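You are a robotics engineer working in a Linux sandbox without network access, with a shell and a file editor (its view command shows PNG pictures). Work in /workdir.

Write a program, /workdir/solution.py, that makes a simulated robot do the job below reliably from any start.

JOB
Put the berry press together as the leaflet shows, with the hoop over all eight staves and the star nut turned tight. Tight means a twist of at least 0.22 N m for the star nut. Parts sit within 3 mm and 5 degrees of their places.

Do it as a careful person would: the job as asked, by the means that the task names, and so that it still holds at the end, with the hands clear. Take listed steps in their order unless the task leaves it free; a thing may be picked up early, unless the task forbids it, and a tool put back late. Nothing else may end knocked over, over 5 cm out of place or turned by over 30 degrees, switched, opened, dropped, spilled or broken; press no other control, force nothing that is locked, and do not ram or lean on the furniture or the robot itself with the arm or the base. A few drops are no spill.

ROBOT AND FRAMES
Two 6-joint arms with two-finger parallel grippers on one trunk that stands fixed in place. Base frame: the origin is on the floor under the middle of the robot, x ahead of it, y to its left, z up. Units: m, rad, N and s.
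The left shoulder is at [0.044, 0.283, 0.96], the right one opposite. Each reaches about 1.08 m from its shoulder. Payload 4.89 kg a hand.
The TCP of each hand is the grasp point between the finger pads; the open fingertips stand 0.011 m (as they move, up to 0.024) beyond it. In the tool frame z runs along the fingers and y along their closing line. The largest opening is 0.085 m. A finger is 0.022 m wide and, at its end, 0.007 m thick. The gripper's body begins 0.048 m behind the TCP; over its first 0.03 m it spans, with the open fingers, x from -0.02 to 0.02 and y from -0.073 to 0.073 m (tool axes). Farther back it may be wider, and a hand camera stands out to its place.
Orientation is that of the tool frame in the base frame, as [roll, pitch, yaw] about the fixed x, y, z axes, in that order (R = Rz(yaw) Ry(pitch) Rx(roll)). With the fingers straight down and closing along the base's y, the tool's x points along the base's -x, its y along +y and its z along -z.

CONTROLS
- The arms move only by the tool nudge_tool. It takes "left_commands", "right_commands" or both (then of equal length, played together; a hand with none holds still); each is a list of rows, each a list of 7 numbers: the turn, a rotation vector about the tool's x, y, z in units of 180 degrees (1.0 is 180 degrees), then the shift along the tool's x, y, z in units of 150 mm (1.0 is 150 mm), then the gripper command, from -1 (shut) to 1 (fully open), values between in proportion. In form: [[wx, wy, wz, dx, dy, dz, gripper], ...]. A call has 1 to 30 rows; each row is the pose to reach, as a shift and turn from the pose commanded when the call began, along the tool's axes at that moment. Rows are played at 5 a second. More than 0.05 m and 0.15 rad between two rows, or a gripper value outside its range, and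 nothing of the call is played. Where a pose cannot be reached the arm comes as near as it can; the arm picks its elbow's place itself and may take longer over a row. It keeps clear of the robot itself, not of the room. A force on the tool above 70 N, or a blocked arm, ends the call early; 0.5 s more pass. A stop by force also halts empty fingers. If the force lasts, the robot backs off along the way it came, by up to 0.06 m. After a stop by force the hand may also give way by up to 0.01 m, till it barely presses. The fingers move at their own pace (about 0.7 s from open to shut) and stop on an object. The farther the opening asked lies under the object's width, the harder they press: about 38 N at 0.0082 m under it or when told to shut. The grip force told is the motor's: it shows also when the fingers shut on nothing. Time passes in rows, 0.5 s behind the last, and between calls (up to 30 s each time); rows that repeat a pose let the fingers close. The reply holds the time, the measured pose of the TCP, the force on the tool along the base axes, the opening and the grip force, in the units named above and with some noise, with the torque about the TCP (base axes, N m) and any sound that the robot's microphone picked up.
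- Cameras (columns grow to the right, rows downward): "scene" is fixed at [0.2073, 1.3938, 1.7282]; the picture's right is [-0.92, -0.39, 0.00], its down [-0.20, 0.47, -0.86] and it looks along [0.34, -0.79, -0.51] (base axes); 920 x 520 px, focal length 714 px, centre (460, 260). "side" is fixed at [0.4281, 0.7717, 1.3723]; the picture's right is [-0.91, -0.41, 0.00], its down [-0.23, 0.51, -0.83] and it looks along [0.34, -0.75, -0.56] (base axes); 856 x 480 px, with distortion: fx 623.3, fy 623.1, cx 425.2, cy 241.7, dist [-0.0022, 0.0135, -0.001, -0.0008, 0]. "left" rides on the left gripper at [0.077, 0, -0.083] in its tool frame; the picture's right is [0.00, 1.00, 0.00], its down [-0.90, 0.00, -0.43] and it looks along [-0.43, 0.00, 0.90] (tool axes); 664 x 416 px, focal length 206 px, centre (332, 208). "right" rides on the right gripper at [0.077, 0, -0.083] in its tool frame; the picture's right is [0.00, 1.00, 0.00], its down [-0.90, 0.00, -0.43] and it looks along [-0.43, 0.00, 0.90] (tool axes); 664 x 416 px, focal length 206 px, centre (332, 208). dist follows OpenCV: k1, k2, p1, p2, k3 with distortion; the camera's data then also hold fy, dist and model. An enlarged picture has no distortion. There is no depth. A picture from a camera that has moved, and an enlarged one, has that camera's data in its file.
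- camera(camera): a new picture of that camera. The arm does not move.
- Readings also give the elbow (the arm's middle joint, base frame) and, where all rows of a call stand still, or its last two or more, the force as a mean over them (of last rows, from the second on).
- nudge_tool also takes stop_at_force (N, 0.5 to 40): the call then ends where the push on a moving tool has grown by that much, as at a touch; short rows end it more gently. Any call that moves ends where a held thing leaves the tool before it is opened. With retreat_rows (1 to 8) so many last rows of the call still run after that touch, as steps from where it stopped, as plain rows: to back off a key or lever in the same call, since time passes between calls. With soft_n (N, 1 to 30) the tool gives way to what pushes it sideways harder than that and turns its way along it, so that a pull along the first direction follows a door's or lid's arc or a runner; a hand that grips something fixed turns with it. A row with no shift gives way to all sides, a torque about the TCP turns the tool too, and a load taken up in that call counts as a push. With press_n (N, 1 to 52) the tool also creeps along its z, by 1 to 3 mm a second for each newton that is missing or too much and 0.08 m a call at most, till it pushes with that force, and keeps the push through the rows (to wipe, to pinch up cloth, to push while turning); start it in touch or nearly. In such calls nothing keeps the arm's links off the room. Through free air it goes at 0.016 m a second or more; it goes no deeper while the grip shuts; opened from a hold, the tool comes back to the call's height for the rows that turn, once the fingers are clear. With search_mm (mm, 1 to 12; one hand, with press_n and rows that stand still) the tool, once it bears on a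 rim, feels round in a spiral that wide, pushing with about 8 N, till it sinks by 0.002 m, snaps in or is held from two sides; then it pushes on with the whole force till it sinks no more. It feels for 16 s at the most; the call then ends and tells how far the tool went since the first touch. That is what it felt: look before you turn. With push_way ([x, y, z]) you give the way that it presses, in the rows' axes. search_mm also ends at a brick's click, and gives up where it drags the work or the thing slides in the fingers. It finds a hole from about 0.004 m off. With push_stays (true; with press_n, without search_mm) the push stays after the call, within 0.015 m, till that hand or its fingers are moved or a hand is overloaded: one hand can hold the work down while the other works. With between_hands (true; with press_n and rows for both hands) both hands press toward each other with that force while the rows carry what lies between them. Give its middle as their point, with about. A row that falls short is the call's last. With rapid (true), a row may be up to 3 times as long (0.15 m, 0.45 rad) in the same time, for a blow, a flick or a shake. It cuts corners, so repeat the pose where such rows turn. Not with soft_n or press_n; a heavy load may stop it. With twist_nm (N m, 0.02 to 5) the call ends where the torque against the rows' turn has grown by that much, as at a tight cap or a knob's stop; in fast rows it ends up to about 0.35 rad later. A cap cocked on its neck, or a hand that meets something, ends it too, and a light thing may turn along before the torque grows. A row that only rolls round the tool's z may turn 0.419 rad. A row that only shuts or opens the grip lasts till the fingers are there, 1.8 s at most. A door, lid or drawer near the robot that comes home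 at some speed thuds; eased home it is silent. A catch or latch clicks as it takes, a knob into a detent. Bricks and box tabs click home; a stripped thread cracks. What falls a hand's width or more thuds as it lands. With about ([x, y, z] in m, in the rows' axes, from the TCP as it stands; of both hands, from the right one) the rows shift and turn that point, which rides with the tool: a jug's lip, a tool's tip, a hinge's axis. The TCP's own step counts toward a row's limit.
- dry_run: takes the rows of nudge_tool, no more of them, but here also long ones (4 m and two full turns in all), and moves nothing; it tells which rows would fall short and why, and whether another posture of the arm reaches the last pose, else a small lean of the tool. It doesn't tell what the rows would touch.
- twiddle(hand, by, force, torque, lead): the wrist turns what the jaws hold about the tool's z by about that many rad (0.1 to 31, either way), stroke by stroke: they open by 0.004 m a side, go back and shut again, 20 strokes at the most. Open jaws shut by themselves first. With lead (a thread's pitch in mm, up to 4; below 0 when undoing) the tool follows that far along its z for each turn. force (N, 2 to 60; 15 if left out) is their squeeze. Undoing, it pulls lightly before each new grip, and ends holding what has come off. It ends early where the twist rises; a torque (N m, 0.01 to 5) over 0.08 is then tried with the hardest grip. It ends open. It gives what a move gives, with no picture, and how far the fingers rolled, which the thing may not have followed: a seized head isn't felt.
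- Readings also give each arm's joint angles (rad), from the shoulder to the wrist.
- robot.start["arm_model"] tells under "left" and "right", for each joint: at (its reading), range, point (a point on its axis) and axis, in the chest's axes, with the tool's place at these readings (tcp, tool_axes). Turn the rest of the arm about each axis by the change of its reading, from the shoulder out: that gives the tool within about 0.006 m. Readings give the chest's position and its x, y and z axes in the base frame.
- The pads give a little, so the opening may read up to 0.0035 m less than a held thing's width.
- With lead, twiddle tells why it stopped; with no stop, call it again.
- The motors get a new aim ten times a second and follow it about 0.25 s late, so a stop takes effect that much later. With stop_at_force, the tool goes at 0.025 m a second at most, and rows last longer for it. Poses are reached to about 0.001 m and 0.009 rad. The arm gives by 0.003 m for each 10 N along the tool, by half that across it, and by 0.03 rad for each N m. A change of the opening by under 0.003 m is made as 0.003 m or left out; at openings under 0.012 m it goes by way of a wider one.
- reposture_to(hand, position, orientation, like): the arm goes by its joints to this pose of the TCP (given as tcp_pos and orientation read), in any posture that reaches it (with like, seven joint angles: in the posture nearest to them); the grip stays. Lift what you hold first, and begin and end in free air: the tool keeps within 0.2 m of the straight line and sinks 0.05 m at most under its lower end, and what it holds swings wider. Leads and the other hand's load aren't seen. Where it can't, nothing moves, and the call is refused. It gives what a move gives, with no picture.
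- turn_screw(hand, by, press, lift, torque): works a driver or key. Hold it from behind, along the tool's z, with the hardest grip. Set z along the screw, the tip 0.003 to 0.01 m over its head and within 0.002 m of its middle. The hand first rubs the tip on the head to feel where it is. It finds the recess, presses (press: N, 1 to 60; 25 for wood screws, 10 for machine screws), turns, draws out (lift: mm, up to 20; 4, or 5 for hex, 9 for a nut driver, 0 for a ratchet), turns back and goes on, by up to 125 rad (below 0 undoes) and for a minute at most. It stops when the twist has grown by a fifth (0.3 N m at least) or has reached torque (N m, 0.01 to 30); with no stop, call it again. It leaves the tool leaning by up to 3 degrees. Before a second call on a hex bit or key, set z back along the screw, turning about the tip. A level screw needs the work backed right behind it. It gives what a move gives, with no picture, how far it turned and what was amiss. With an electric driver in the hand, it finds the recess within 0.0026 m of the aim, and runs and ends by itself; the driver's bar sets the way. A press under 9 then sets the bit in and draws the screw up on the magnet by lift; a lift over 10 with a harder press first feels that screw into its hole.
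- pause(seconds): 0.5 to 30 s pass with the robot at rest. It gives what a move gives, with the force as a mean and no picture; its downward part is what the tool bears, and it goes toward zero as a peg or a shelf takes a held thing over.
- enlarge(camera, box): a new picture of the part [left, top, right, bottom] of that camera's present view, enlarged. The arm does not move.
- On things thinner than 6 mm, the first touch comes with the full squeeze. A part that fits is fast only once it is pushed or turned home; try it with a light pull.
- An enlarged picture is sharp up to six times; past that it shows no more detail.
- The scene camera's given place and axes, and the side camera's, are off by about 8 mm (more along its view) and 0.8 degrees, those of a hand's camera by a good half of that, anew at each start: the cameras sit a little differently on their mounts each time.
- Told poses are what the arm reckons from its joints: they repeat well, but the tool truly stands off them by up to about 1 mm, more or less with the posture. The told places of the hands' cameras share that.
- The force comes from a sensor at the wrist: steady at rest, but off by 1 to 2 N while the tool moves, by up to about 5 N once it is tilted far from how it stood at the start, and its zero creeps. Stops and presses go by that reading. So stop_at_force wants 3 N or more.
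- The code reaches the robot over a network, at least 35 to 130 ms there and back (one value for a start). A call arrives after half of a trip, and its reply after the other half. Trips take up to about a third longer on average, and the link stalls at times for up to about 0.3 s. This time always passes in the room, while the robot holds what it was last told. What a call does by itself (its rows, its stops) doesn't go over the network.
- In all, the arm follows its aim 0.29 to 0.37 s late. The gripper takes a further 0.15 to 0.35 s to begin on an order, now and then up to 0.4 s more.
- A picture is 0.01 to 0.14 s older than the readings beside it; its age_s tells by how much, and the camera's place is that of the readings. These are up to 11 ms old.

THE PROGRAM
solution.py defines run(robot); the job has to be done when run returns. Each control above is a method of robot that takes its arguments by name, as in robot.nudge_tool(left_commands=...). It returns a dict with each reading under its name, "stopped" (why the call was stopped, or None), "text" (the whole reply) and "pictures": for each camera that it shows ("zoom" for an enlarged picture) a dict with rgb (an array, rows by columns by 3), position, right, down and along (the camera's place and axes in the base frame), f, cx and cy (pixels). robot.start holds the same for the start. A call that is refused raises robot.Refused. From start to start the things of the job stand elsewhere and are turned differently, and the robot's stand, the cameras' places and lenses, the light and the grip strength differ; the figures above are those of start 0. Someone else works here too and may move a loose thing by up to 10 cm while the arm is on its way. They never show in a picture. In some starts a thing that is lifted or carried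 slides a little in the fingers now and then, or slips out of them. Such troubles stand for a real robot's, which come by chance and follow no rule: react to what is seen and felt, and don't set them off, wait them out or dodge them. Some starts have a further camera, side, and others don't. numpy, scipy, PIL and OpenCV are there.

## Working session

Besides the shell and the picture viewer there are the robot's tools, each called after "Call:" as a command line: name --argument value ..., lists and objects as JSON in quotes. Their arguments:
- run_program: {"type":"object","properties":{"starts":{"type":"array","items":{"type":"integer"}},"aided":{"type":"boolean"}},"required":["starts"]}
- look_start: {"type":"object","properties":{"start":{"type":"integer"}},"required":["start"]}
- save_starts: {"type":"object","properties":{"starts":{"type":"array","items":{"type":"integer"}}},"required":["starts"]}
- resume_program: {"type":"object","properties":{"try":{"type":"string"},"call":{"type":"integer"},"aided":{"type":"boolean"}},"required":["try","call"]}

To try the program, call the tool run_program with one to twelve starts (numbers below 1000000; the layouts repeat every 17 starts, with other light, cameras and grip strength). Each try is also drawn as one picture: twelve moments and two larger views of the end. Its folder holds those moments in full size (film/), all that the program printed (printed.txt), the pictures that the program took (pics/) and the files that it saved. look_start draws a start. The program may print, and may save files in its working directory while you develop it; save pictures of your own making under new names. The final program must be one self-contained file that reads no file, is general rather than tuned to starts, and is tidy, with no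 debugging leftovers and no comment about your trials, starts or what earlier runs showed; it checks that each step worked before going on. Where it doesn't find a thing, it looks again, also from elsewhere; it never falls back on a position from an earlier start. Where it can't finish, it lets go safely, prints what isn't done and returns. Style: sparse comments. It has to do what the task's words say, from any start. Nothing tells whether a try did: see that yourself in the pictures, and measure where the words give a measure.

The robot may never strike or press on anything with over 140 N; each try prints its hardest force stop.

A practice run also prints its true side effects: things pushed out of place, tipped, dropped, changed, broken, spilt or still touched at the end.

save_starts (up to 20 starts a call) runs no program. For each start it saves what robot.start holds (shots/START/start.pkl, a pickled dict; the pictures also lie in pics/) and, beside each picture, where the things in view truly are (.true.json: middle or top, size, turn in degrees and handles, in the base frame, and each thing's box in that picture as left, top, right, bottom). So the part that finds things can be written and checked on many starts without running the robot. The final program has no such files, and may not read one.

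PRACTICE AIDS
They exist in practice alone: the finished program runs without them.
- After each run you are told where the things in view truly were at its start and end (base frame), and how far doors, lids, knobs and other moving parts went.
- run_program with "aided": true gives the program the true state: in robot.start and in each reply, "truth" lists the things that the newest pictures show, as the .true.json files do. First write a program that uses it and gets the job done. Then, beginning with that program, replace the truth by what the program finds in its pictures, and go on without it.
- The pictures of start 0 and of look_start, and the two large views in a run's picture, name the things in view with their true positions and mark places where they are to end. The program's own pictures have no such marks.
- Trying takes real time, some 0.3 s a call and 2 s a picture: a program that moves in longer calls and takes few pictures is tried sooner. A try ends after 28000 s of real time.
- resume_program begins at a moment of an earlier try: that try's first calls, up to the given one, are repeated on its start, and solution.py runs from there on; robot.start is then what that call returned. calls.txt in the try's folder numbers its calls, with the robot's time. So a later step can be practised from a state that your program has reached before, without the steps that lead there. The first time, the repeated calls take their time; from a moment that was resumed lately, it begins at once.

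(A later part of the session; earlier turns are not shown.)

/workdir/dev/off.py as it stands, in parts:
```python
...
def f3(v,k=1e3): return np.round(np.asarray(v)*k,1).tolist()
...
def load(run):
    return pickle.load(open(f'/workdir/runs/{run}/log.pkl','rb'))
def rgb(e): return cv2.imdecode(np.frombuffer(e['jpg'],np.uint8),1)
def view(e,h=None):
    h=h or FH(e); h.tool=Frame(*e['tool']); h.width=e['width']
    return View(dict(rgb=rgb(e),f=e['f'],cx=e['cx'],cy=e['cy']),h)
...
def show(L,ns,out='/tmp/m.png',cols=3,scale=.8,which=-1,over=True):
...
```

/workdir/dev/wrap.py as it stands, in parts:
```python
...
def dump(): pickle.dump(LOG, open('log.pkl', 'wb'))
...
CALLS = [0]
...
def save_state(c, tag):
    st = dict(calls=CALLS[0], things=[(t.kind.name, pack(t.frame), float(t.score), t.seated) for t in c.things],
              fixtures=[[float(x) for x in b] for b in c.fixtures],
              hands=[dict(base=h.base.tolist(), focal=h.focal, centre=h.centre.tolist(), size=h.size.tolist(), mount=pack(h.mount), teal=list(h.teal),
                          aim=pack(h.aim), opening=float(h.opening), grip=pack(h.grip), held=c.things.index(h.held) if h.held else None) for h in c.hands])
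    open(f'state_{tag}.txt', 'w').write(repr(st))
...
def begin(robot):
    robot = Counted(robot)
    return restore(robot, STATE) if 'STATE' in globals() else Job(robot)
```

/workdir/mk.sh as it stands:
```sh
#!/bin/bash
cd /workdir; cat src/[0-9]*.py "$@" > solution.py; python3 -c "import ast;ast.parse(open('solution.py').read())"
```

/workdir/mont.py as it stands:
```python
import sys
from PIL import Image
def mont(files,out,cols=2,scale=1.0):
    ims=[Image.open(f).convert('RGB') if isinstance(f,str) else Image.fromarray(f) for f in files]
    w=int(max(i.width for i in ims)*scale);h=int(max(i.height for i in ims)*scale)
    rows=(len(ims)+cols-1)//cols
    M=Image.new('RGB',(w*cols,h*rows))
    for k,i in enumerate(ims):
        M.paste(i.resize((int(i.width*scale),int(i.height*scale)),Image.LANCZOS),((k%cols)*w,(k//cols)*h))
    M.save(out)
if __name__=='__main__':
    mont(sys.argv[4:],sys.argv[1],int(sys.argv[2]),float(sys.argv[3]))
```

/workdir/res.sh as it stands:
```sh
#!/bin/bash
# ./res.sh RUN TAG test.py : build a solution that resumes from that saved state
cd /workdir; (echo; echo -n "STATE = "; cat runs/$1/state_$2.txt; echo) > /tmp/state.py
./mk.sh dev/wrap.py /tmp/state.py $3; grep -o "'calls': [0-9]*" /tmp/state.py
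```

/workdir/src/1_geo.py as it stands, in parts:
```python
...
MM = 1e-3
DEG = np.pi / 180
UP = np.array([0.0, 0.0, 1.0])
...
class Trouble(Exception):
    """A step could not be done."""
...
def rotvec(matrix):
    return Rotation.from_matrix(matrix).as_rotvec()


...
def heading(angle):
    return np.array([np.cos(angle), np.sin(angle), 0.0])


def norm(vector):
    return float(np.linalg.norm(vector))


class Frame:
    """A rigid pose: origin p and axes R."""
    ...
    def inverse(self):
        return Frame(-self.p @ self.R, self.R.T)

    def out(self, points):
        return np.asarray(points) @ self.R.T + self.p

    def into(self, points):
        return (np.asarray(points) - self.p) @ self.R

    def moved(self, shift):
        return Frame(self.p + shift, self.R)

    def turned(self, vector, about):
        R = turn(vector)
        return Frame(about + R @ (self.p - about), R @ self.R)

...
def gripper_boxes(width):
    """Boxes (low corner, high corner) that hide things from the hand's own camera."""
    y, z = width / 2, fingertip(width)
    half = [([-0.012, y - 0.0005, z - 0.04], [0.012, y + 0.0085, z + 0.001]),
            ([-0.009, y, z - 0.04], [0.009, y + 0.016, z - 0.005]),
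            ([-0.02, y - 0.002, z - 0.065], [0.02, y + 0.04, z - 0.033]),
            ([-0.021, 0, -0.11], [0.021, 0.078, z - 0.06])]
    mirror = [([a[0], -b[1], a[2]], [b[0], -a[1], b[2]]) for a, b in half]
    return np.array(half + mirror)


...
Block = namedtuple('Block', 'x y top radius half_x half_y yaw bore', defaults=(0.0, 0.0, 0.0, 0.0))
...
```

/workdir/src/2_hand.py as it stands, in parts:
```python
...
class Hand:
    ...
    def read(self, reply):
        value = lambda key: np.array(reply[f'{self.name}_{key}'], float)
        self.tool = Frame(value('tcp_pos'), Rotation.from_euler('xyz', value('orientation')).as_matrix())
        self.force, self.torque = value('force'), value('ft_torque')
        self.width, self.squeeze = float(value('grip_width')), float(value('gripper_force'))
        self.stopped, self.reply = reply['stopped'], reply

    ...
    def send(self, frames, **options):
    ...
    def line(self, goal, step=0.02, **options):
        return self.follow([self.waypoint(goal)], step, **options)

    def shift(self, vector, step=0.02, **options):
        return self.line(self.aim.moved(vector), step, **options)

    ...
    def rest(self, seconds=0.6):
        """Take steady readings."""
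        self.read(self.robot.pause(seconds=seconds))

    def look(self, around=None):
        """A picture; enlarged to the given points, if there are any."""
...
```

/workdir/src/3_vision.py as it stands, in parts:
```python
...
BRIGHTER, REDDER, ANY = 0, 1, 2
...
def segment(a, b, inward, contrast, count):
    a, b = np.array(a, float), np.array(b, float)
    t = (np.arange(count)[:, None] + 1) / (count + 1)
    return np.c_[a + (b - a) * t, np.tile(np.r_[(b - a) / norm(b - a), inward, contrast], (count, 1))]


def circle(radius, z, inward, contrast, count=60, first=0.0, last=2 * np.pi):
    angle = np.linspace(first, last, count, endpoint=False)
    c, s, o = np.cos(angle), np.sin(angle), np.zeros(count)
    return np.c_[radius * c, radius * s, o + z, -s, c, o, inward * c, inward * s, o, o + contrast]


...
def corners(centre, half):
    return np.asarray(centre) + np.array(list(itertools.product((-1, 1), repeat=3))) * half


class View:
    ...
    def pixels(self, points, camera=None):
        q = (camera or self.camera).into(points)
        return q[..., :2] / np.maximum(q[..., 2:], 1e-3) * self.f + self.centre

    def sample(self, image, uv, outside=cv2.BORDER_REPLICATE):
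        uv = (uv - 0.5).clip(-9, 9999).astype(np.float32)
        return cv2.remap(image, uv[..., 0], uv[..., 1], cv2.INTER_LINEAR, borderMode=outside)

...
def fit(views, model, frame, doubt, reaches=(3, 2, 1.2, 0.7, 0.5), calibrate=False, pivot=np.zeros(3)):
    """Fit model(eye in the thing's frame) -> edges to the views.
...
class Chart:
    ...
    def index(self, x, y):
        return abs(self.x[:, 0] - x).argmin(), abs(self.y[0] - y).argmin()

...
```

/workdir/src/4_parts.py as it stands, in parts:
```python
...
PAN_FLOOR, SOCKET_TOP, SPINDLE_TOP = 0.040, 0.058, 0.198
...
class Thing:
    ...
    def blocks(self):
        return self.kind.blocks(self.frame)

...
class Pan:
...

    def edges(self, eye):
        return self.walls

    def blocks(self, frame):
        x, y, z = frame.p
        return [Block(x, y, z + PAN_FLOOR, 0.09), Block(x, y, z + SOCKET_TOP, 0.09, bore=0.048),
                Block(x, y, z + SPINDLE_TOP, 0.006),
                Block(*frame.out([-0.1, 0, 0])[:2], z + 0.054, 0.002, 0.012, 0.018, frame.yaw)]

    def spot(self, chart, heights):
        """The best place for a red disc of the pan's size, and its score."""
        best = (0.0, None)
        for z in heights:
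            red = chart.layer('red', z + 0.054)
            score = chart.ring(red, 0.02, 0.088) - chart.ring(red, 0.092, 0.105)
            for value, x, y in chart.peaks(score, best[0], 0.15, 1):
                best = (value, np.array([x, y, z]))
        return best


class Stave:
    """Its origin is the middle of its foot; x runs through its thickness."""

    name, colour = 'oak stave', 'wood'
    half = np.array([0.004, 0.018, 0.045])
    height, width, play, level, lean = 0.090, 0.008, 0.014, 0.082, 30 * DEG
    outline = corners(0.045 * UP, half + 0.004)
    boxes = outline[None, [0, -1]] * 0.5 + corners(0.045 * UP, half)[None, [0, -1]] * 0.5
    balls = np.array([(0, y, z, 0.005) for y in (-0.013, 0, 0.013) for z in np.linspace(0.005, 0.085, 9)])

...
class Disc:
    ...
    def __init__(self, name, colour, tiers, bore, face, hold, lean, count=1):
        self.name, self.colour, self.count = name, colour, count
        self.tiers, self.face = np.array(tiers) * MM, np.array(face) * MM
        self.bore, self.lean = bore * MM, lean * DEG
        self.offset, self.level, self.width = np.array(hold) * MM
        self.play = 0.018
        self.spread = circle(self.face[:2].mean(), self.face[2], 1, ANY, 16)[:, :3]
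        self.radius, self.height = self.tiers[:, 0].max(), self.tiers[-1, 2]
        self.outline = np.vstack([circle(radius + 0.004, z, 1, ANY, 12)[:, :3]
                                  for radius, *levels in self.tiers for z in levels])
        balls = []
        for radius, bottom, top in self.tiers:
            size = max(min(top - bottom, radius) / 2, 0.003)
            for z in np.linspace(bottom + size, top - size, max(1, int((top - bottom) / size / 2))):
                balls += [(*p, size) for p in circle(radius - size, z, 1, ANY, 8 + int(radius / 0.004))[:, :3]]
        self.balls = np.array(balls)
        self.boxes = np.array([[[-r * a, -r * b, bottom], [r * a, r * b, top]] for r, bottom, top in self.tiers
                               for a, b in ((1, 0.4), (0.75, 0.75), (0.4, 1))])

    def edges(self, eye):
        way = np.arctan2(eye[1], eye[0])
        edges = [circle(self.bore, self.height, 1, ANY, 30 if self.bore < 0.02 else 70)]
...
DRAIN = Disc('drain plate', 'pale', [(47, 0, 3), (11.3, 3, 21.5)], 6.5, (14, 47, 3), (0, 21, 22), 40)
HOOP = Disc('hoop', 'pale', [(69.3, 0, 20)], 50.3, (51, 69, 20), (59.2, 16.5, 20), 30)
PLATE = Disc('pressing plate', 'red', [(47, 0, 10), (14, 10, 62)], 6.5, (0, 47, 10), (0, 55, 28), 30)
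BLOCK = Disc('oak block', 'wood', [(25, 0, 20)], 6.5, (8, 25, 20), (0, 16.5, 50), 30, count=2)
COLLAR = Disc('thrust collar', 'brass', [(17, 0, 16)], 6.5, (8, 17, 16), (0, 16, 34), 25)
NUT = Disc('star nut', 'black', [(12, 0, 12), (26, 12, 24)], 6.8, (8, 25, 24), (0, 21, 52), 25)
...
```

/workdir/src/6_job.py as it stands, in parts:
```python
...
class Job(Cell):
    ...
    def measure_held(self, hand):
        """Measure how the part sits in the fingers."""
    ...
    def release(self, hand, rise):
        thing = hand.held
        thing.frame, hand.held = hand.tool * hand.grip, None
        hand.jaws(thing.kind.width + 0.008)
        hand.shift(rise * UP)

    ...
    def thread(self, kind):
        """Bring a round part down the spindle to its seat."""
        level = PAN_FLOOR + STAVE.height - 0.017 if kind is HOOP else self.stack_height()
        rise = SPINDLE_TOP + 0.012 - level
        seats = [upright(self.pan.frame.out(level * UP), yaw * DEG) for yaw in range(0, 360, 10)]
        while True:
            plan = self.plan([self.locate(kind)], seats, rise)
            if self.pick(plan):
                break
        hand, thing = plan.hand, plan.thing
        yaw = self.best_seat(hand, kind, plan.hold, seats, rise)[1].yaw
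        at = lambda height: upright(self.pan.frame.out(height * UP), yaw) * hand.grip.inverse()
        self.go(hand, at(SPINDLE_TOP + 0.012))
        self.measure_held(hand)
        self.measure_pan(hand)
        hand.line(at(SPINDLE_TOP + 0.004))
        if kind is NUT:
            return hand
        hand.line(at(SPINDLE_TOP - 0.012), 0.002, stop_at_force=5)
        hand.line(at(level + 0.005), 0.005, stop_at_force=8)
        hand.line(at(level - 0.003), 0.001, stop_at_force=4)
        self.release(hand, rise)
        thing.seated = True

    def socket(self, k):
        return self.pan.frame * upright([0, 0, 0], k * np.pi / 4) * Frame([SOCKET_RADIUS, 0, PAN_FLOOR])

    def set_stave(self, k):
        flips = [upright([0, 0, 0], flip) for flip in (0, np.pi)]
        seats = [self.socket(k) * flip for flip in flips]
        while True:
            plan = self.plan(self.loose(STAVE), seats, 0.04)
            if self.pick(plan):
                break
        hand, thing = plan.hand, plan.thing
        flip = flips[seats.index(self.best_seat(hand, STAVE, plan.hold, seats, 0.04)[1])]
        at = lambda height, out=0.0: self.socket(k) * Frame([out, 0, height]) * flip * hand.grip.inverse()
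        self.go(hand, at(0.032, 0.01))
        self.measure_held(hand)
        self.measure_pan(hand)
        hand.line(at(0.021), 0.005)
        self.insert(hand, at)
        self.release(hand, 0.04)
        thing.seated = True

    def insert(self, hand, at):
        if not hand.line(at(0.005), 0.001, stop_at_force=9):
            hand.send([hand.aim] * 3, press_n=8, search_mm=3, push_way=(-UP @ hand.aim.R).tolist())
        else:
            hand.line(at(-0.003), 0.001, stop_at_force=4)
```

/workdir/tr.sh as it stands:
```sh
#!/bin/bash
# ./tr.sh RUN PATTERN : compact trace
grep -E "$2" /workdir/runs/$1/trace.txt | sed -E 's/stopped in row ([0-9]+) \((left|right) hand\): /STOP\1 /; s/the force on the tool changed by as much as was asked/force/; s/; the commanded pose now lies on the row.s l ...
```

View /tmp/m.png

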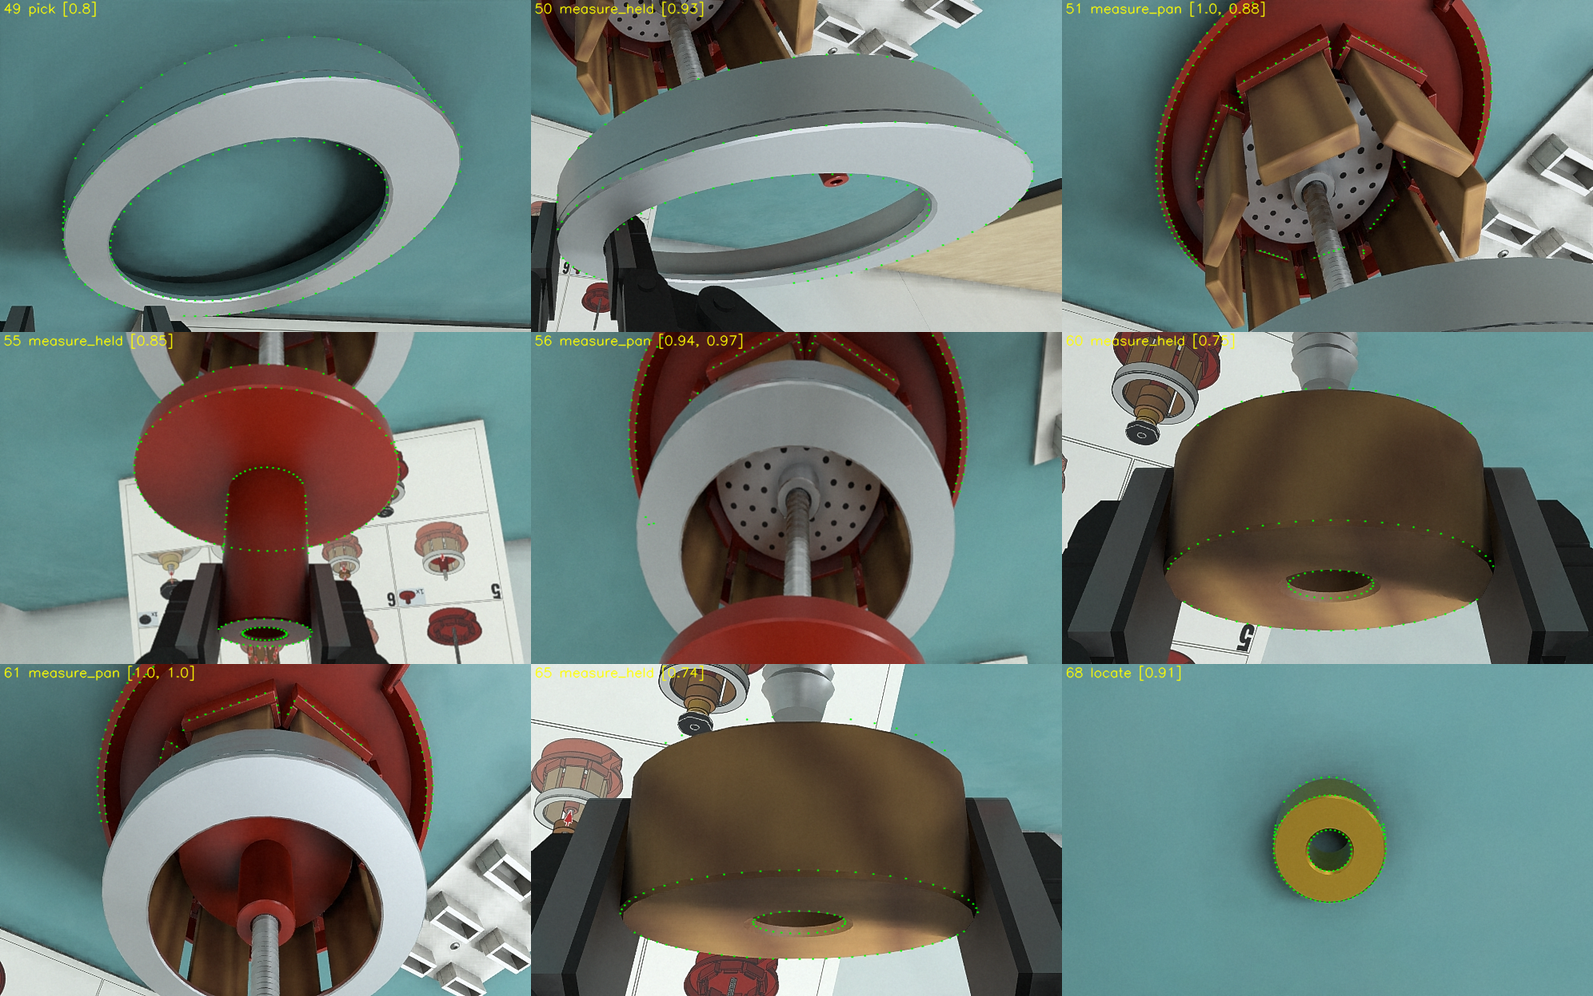

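```bash
cd /workdir; python3 - <<'E'
s=open('src/4_parts.py').read()
old=s[s.index("    def edges(self, eye):\n        way ="):s.index("    def blocks(self, frame):\n        return [Block(*frame.p[:2], frame.p[2] + top")]
s=s.replace(old,"""    def edges(self, eye):
        way, away = np.arctan2(eye[1], eye[0]), np.hypot(*eye[:2])
        edges = [self.lip(eye, self.bore, self.height, -1, 1)]
        for radius, bottom, top in self.tiers:
            edges += [self.lip(eye, radius, top, 1, 1), self.lip(eye, radius, bottom, 1, -1)]
            if away > 1.5 * radius and top - bottom > 0.005:
                for normal in heading(way - np.arccos(radius / away)), heading(way + np.arccos(radius / away)):
                    edges.append(segment(radius * normal + (bottom + MM) * UP, radius * normal + (top - MM) * UP,
                                         -normal, ANY, int((top - bottom) / 0.001)))
        edges = np.vstack(edges)
        ray = eye - edges[:, :3]
        steps = np.arange(0.002, 0.08, 0.002)[:, None, None] * ray / np.linalg.norm(ray, axis=1)[:, None]
        x, y, z = (edges[:, :3] + steps).T
        solid = sum((np.hypot(x, y) < radius - 0.001) & (z > bottom) & (z < top - 0.001)
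                    for radius, bottom, top in self.tiers) * (np.hypot(x, y) > self.bore + 0.001)
        return edges[~solid.any(1)]

    def lip(self, eye, radius, z, outward, upward):
        \"\"\"A rounded circular edge, where it is an outline or lies between two faces that show.\"\"\"
        edges = circle(radius - outward * self.rounding, z - upward * self.rounding, -outward, ANY,
                       int(24 + radius / MM))
        side, ray = -edges[:, 6:9], eye - edges[:, :3]
        facing = np.c_[(side * ray).sum(1), upward * ray[:, 2]]
        normal = np.where((facing > 0).all(1)[:, None], 1.0, abs(facing[:, ::-1]))
        normal *= self.rounding / np.linalg.norm(normal, axis=1)[:, None]
        edges[:, :3] += normal[:, :1] * side + normal[:, 1:] * upward * UP
        return edges[(facing > 0).any(1)]

""")
s=s.replace("        self.play = 0.018\n","        self.play, self.rounding = 0.018, 0.001\n")
open('src/4_parts.py','w').write(s)
s=open('src/1_geo.py').read()
s=s.replace("[-0.012, y - 0.0005, z - 0.04]","[-0.012, y + 0.001, z - 0.04]").replace("[-0.009, y, z - 0.04]","[-0.009, y + 0.001, z - 0.04]")
open('src/1_geo.py','w').write(s)
E
cat > /tmp/a.py <<'E'
exec(open('/workdir/dev/off.py').read().split("if __name__")[0])
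L=load('010_start0')
ims=[]
for n,box in ((60,(100,40,400,230)),(60,(330,190,630,380)),(59,(180,100,480,290)),(55,(200,226,500,416)),(21,(200,180,500,370)),(68,(200,130,500,320))):
    im=rgb(L[n]); ims.append(cv2.resize(im[box[1]:box[3],box[0]:box[2]],None,fx=2,fy=2,interpolation=cv2.INTER_CUBIC))
mont(ims,'/tmp/m.png',3,.9)
sets={DRAIN:[(19,20,21)],HOOP:[(48,49,50)],PLATE:[(53,54,55)],BLOCK:[(58,59,60),(63,64,65)]}
for kind,ss in sets.items():
  for rho in (.0005,.001,.0015,.002):
    kind.rounding=rho; o=''
    for a,b,c in ss:
        fr=Frame(*L[b]['fits'][-1]['first']); fr.p[2]=.7398
        fa,qa=fit([view(L[a])],kind.edges,fr,[.005,.005,.0003,0,0,0])
        fb,qb=fit([view(L[b])],kind.edges,fr,[.005,.005,.0003,0,0,0])
        g=Frame(*L[c]['fits'][-1]['first']); g=g*(Frame(*L[b]['fits'][-1]['out']).inverse()*fb)
        fc,qc=fit([view(L[c])],kind.edges,g,[.003,.001,.003,.01,.03,0],pivot=kind.level*UP); d=g.inverse()*fc
        o+=f' | {qa:.2f} z{fa.p[2]*1e3:.1f} {qb:.2f} {f3(fa.into(fb.p))} {qc:.2f} {f3(d.p)} {np.round(rotvec(d.R)[:2]/DEG,1)}'
    print(kind.name[:5],rho,o)
E
python3 /tmp/a.py
```

```text
drain 0.0005  | 0.82 z739.6 0.79 [0.4, 0.1, 0.3] 0.99 [1.4, -0.2, -0.2] [ 0.2 -0.5]
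drain 0.001  | 0.82 z739.8 0.79 [0.3, 0.1, 0.2] 0.99 [1.4, -0.2, -0.1] [ 0.2 -0.6]
drain 0.0015  | 0.80 z739.9 0.77 [-0.0, -0.1, 0.3] 0.92 [1.3, -0.2, -0.2] [ 0.2 -0.8]
drain 0.002  | 0.68 z740.0 0.69 [-0.5, 0.1, 0.5] 0.86 [0.7, -0.2, -0.1] [ 0.1 -1.1]
hoop 0.0005  | 0.53 z739.4 0.78 [1.0, -0.4, -0.6] 0.94 [-0.8, 0.2, -0.3] [0.6 0.2]
hoop 0.001  | 0.69 z739.2 0.78 [0.9, -0.4, -0.3] 0.94 [-0.8, 0.2, -0.2] [0.6 0.1]
hoop 0.0015  | 0.82 z739.1 0.84 [0.7, -0.5, -0.1] 0.85 [-0.7, 0.3, -0.1] [0.5 0.1]
hoop 0.002  | 0.86 z739.1 0.81 [0.5, -0.6, 0.1] 0.80 [-0.6, 0.3, -0.1] [ 0.5 -0. ]
press 0.0005  | 0.95 z739.2 0.95 [0.3, -0.1, -0.5] 0.93 [0.5, -0.1, -0.3] [0.3 0.5]
press 0.001  | 0.93 z739.4 0.92 [0.3, -0.2, -0.4] 0.89 [0.4, -0.1, -0.3] [0.2 0.4]
press 0.0015  | 0.92 z739.6 0.89 [-0.0, -0.2, -0.2] 0.92 [0.2, -0.1, -0.3] [0.2 0.1]
press 0.002  | 0.89 z739.8 0.89 [-0.4, -0.2, -0.0] 0.84 [-0.2, -0.1, -0.3] [ 0.1 -0.2]
oak b 0.0005  | 0.90 z739.5 0.91 [0.2, -0.3, -0.3] 0.82 [2.6, -0.1, -0.8] [-0.1 -0.3] | 0.97 z739.5 0.89 [0.1, -0.3, -0.4] 0.90 [1.9, -0.0, -0.6] [ 0.1 -0.5]
oak b 0.001  | 0.89 z739.6 0.91 [0.2, -0.3, -0.3] 0.83 [2.3, -0.1, -0.8] [-0.1 -0.6] | 0.95 z739.6 0.91 [-0.1, -0.3, -0.3] 0.89 [1.8, -0.0, -0.7] [ 0.1 -0.7]
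oak b 0.0015  | 0.87 z739.7 0.90 [0.2, -0.3, -0.2] 0.82 [1.9, -0.1, -0.7] [-0.1 -0.7] | 0.89 z739.7 0.91 [-0.4, -0.3, -0.1] 0.88 [1.7, -0.1, -0.8] [ 0.1 -0.8]
oak b 0.002  | 0.85 z739.7 0.89 [-0.1, -0.5, 0.0] 0.72 [2.4, -0.1, -0.9] [-0.1 -0.6] | 0.85 z739.7 0.88 [-0.5, -0.4, 0.1] 0.87 [1.8, -0.0, -0.9] [ 0.  -0.8]
```

View /tmp/m.png

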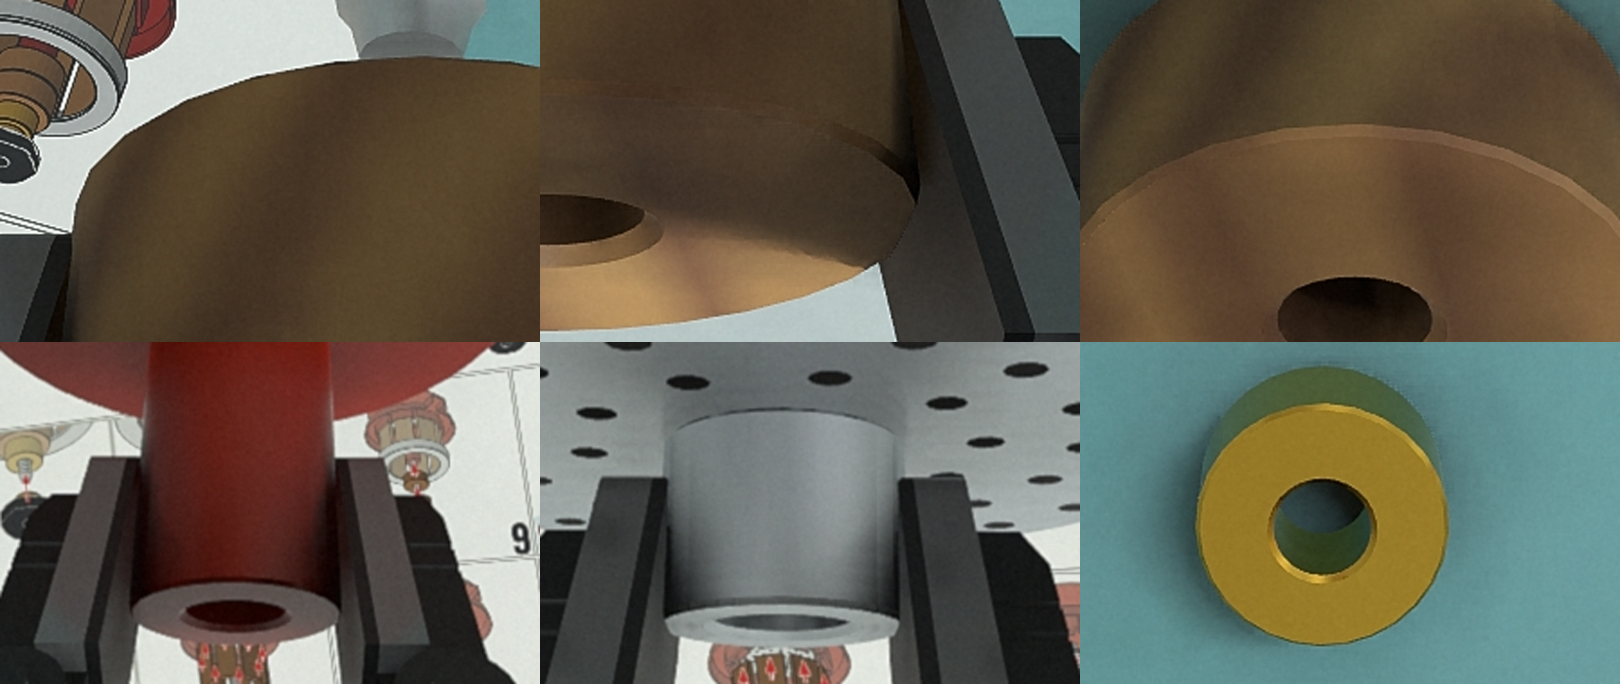

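```bash
cd /workdir; python3 - <<'E'
s=open('src/4_parts.py').read()
s=s.replace("[(25, 0, 20)], 6.5","[(24.85, 0, 20)], 6.5").replace("[(17, 0, 16)], 6.5","[(16.9, 0, 16)], 6.5").replace("[(69.3, 0, 20)], 50.3","[(69.1, 0, 20)], 50.4")
s=s.replace("""                               for a, b in ((1, 0.4), (0.75, 0.75), (0.4, 1))])
""","""                               for a, b in ((1, 0.4), (0.75, 0.75), (0.4, 1))])
        if self.offset:
            self.boxes = self.balls[:, None, :3] + self.balls[:, None, 3:] * [[-0.9], [0.9]]
""")
open('src/4_parts.py','w').write(s)
s=open('src/6_job.py').read()
old=s[s.index("        hand.line(at(SPINDLE_TOP + 0.004))"):s.index("    def socket")]
s=s.replace(old,"""        hand.line(at(SPINDLE_TOP + 0.004))
        if kind is NUT:
            return hand
        if not self.lower(hand, level + 0.017 if kind is HOOP else SPINDLE_TOP, level):
            raise Trouble('stuck')
        self.release(hand, rise)
        thing.seated = True

    def lower(self, hand, mouth, level):
        \"\"\"Lower the held part past the mouth to its level, feeling for the way where it sticks.\"\"\"
        height = lambda: (hand.tool * hand.grip).p[2] - self.table
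        stages = [(mouth + 0.003, 0.005), (mouth - 0.01, 0.0015), (level + 0.004, 0.005), (level - 0.003, 0.001)]
        for search in (2, 3, 4, None):
            for goal, step in stages:
                if height() > goal + 0.002 and not hand.shift((goal - height()) * UP, step, stop_at_force=8):
                    break
            if height() > level + 0.0025:
                self.measure_held(hand)
            if height() < level + 0.0025 or search is None:
                return height() < level + 0.0025
            hand.send([hand.aim] * 3, press_n=8, search_mm=search, push_way=(-UP @ hand.aim.R).tolist())

""")
old=s[s.index("        self.insert(hand, at)"):]
s=s.replace(old,"""        if not self.lower(hand, SOCKET_TOP, PAN_FLOOR):
            raise Trouble('stuck')
        self.release(hand, 0.04)
        thing.seated = True


""")
open('src/6_job.py','w').write(s)
E
sed -i 's/0\.931[0-9]*\]/0.863]/' runs/010_start0/state_d3.txt
cat > dev/t_b.py <<'E'
def run(robot):
    c = begin(robot)
    try:
        c.thread(COLLAR); save_state(c, 'collar')
        hand = c.thread(NUT); save_state(c, 'nut'); print(CALLS)
        hand.look(c.pan.frame.out(corners(0.19*UP,[.03,.03,.03])))
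    except Exception:
        traceback.print_exc(file=sys.stdout)
    dump()
E
./res.sh 010_start0 d3 dev/t_b.py
```

```text
'calls': 250
```

Call:
resume_program --try "010_start0" --call 250

```text
start 0: the program ran to its end; ended at 534 s after 32 calls; force stops 0; side effects: press nut is still touched; picture: runs/011_start0/film.png
truly, at the start (base frame, m): oak stave middle [0.667, 0.29, 0.79], turned -90.0 degrees; oak stave middle [0.713, 0.29, 0.79], turned -90.0 degrees; oak stave middle [0.759, 0.29, 0.79], turned -90.0 degrees; oak stave middle [0.805, 0.29, 0.79], turned -90.0 degrees; oak stave middle [0.667, 0.22, 0.79], turned -90.0 degrees; oak stave middle [0.713, 0.22, 0.79], turned -90.0 degrees; oak stave middle [0.759, 0.22, 0.79], turned -90.0 degrees; oak stave middle [0.805, 0.22, 0.79], turned -90.0 degrees; drain plate middle [0.584, 0.129, 0.751], turned 10.0 degrees; basket hoop middle [0.857, -0.194, 0.75], turned -98.0 degrees; pressing plate middle [0.903, 0.385, 0.771], turned -136.0 degrees; oak block middle [0.669, -0.128, 0.75], turned 21.0 degrees; oak block middle [0.665, -0.426, 0.75], turned 178.0 degrees; thrust collar middle [0.764, -0.408, 0.748], turned 79.0 degrees; star nut middle [0.652, -0.251, 0.752], turned -138.0 degrees; press pan middle [0.755, 0.05, 0.839], turned -90.0 degrees
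truly, at the end (base frame, m): oak stave middle [0.822, 0.05, 0.825], turned -90.0 degrees; oak stave middle [0.805, 0.01, 0.825], turned 45.0 degrees; oak stave middle [0.805, 0.09, 0.825], turned -45.0 degrees; oak stave middle [0.766, -0.006, 0.825], turned 0.0 degrees; oak stave middle [0.766, 0.106, 0.825], turned 0.0 degrees; oak stave middle [0.727, 0.011, 0.825], turned -45.0 degrees; oak stave middle [0.726, 0.09, 0.825], turned 45.0 degrees; oak stave middle [0.71, 0.05, 0.825], turned -90.0 degrees; drain plate middle [0.766, 0.05, 0.791], turned 4.0 degrees; basket hoop middle [0.765, 0.05, 0.864], turned -77.0 degrees; pressing plate middle [0.767, 0.051, 0.833], turned -167.0 degrees; oak block middle [0.766, 0.051, 0.874], turned 56.0 degrees; oak block middle [0.766, 0.05, 0.894], turned -152.0 degrees; thrust collar middle [0.767, 0.05, 0.912], turned 109.0 degrees; star nut middle [0.764, 0.05, 0.955], turned -118.0 degrees; press pan middle [0.755, 0.05, 0.839], turned -90.0 degrees
[281]
```

```bash
cd /workdir; d=$(ls runs | tail -1); echo $d; ./tr.sh $d "fit|lower|jaws" 200; python3 dev/off.py $d "range(1,11)" 3 .8
```

```text
011_start0
 fit locate [1] q 0.94 at [763.0,-407.5,739.7] moved [1.7,0.3,-0.1] [0.0,0.0,0.0]
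 fit pick [2] q 0.99 at [762.7,-407.8,739.4] moved [-0.2,-0.4,-0.3] [0.0,0.0,0.0]
258 r pick/jaws t 495.4 n 5 at [757.4,-406.9,766.8] err [-0.0,-0.1,-0.1] [0.0,0.19,-0.02] F [2.3,-0.2,1.2] T [0.05,0.33,0.01] w 34.0 
 fit measure_held [3] q 0.97 at [767.9,50.7,949.0] moved [0.7,-0.1,-0.3] [0.01,0.19,-0.0]
 fit measure_pan [4] q 1.00 at [766.2,49.7,739.6] moved [0.1,-0.8,-0.2] [0.0,0.0,0.0]
 fit measure_pan [4] q 0.94 at [766.2,49.7,739.9] moved [0.0,-0.0,0.2] [0.0,0.0,-0.06]
264 r thread/lower t 506.3 n 11 at [760.9,47.7,955.2] err [0.6,0.0,-0.8] [-0.04,-0.09,0.16] F [2.1,-1.6,1.0] T [0.19,0.41,0.18] w 34.0 {'saf': 8} 
265 r thread/lower t 508.3 n 6 at [760.6,47.7,935.2] err [0.3,0.0,-0.7] [-0.04,-0.09,0.16] F [2.9,-1.1,0.4] T [0.14,0.45,0.14] w 34.0 {'saf': 8} 
266 r thread/lower t 510.8 n 9 at [760.5,47.9,930.8] err [0.2,0.2,2.1] [-0.0,-0.2,0.16] F [1.9,-1.2,4.9] T [0.12,0.44,0.14] w 34.0 {'saf': 8} 
267 r release/jaws t 513.4 n 5 at [760.4,47.9,930.8] err [-0.1,-0.0,-0.0] [-0.04,0.11,0.0] F [2.3,-0.9,1.6] T [0.12,0.38,0.14] w 42.2 
 fit locate [6] q 0.70 at [652.3,-251.9,739.8] moved [1.3,-0.7,-0.1] [0.0,0.0,0.0]
 fit pick [7] q 0.66 at [652.3,-251.8,739.6] moved [0.1,0.1,-0.2] [0.0,0.0,0.0]
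276 r pick/jaws t 526.0 n 5 at [647.3,-251.3,769.7] err [-0.7,0.5,-0.2] [-0.08,-0.04,-0.36] F [2.5,-0.5,1.5] T [0.13,0.38,0.06] w 52.9 
 fit measure_held [8] q 0.84 at [767.9,50.1,948.9] moved [1.3,-0.1,-1.1] [-0.01,0.23,-0.0]
 fit measure_pan [9] q 1.00 at [765.8,50.2,739.3] moved [-0.4,0.5,-0.6] [0.0,0.0,0.0]
 fit measure_pan [9] q 0.95 at [765.8,50.2,739.4] moved [0.0,0.0,0.2] [0.0,0.0,-0.02]
```

View /tmp/m.png

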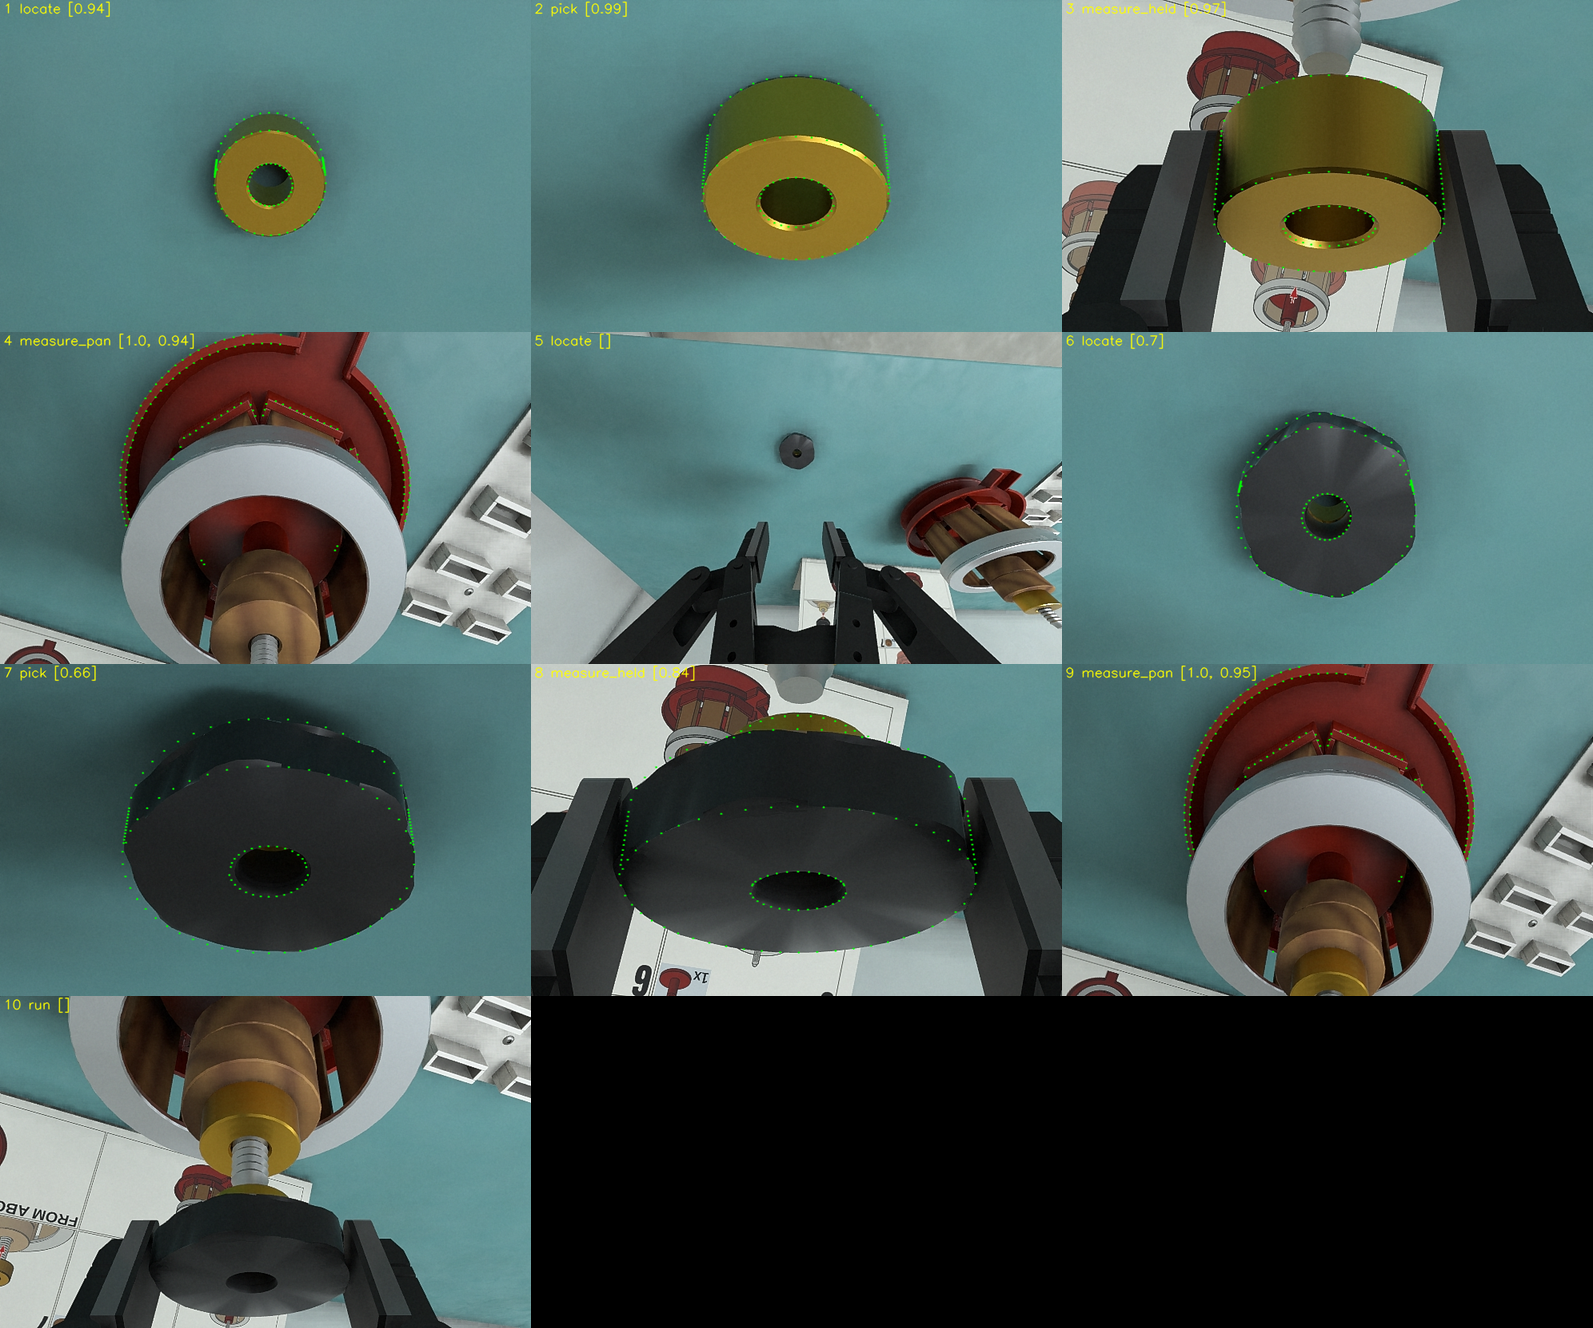

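```bash
cd /workdir; cat > /tmp/a.py <<'E'
exec(open('/workdir/dev/off.py').read().split("if __name__")[0])
L=load('011_start0')
ims=[]
for n in (6,7):
    v=view(L[n]); fr=Frame(*L[6]['fits'][-1]['out'])
    g=np.arange(-.032,.032,.0001); X,Y=np.meshgrid(g,g,indexing='ij')
    P=fr.p+np.stack([X,Y,X*0+.024],-1); im=v.sample(v.rgb,v.pixels(P)); ims.append(((im/255)**.6*255).clip(0,255).astype(np.uint8))
    th=np.arange(0,360,3)*DEG; r=np.arange(.022,.03,.00005)
    P=fr.p+np.stack([np.cos(th)[:,None]*r,np.sin(th)[:,None]*r,np.full((len(th),len(r)),.0238)],-1)
    S=v.sample(v.rgb,v.pixels(P)); d=np.diff(S[...,1]-S[...,0],axis=1); d=cv2.GaussianBlur(d,(9,1),2)
    if n==6: print([ (int(round(t/DEG)),round(r[k]*1e3,1)) for t,k in zip(th,d.argmax(1)) if t/DEG<100 or t/DEG>290])
mont(ims,'/tmp/m.png',2,1)
E
python3 /tmp/a.py
cat > dev/t_c.py <<'E'
def run(robot):
    c = begin(robot); hand = c.hands[1]
    def say(tag):
        hand.rest(); f = hand.tool * hand.grip
        print(tag, 'nut', f3(f.p - c.pan.frame.p), 'yaw', round(f.yaw / DEG, 1), 'tilt', round(f.tilt / DEG, 2), 'F', hand.force.tolist(), 'T', hand.torque.tolist(), 'w', f3(hand.width), (hand.stopped or '')[:60])
    def spin(angle, lead=0.0, **o):
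        n = int(abs(angle) / 0.12) + 1; a = hand.aim; axis = (a * hand.grip).p
        hand.send([a.turned(UP * angle * min(k, n) / n, axis).moved(UP * lead * angle / 2 / np.pi * min(k, n) / n) for k in range(1, n + 3)], **o)
    try:
        say('start'); hand.shift(c.pan.frame.R @ [0.001, 0.0004, 0])
        spin(50 * DEG); say('wound back')
        hand.shift(-0.025 * UP, 0.001, stop_at_force=5); print(hand.stopped); say('touch')
        hand.shift(-0.0015 * UP, 0.001); say('pressed')
        for k in range(5):
            spin(-24 * DEG, 0.003); say('turn')
        hand.look(hand.held.kind.outline + (hand.tool * hand.grip).p)
        hand.shift(0.002 * UP, 0.001); say('pull')
        hand.shift(0.002 * UP, 0.001); say('pull')
        hand.shift(0.002 * UP, 0.001); say('pull')
        print(hand.reply['text'][-400:])
    except Exception:
        traceback.print_exc(file=sys.stdout)
    dump()
E
./res.sh 011_start0 nut dev/t_c.py
```

```text
[(0, np.float64(25.1)), (3, np.float64(25.6)), (6, np.float64(26.0)), (9, np.float64(26.1)), (12, np.float64(26.4)), (15, np.float64(26.4)), (18, np.float64(26.2)), (21, np.float64(26.1)), (24, np.float64(25.7)), (27, np.float64(25.6)), (30, np.float64(25.4)), (33, np.float64(25.4)), (36, np.float64(25.4)), (39, np.float64(25.5)), (42, np.float64(25.4)), (45, np.float64(25.5)), (48, np.float64(25.5)), (51, np.float64(25.6)), (54, np.float64(25.5)), (57, np.float64(25.6)), (60, np.float64(25.9)), (63, np.float64(26.3)), (66, np.float64(26.8)), (69, np.float64(26.8)), (72, np.float64(27.0)), (75, np.float64(27.1)), (78, np.float64(26.9)), (81, np.float64(26.8)), (84, np.float64(26.5)), (87, np.float64(26.1)), (90, np.float64(25.9)), (93, np.float64(25.8)), (96, np.float64(25.9)), (99, np.float64(25.8)), (291, np.float64(24.5)), (294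, np.float64(24.5)), (297, np.float64(24.8)), (300, np.float64(25.0)), (303, np.float64(25.5)), (306, np.float64(25.7)), (309, np.float64(25.8)), (312, np.float64(26.0)), (315, np.float64(25.9)), (318, np.float64(25.7)), (321, np.float64(25.5)), (324, np.float64(25.1)), (327, np.float64(24.8)), (330, np.float64(24.7)), (333, np.float64(24.8)), (336, np.float64(24.8)), (339, np.float64(24.8)), (342, np.float64(24.8)), (345, np.float64(24.9)), (348, np.float64(24.9)), (351, np.float64(25.0)), (354, np.float64(24.9)), (357, np.float64(24.9))]
'calls': 281
```

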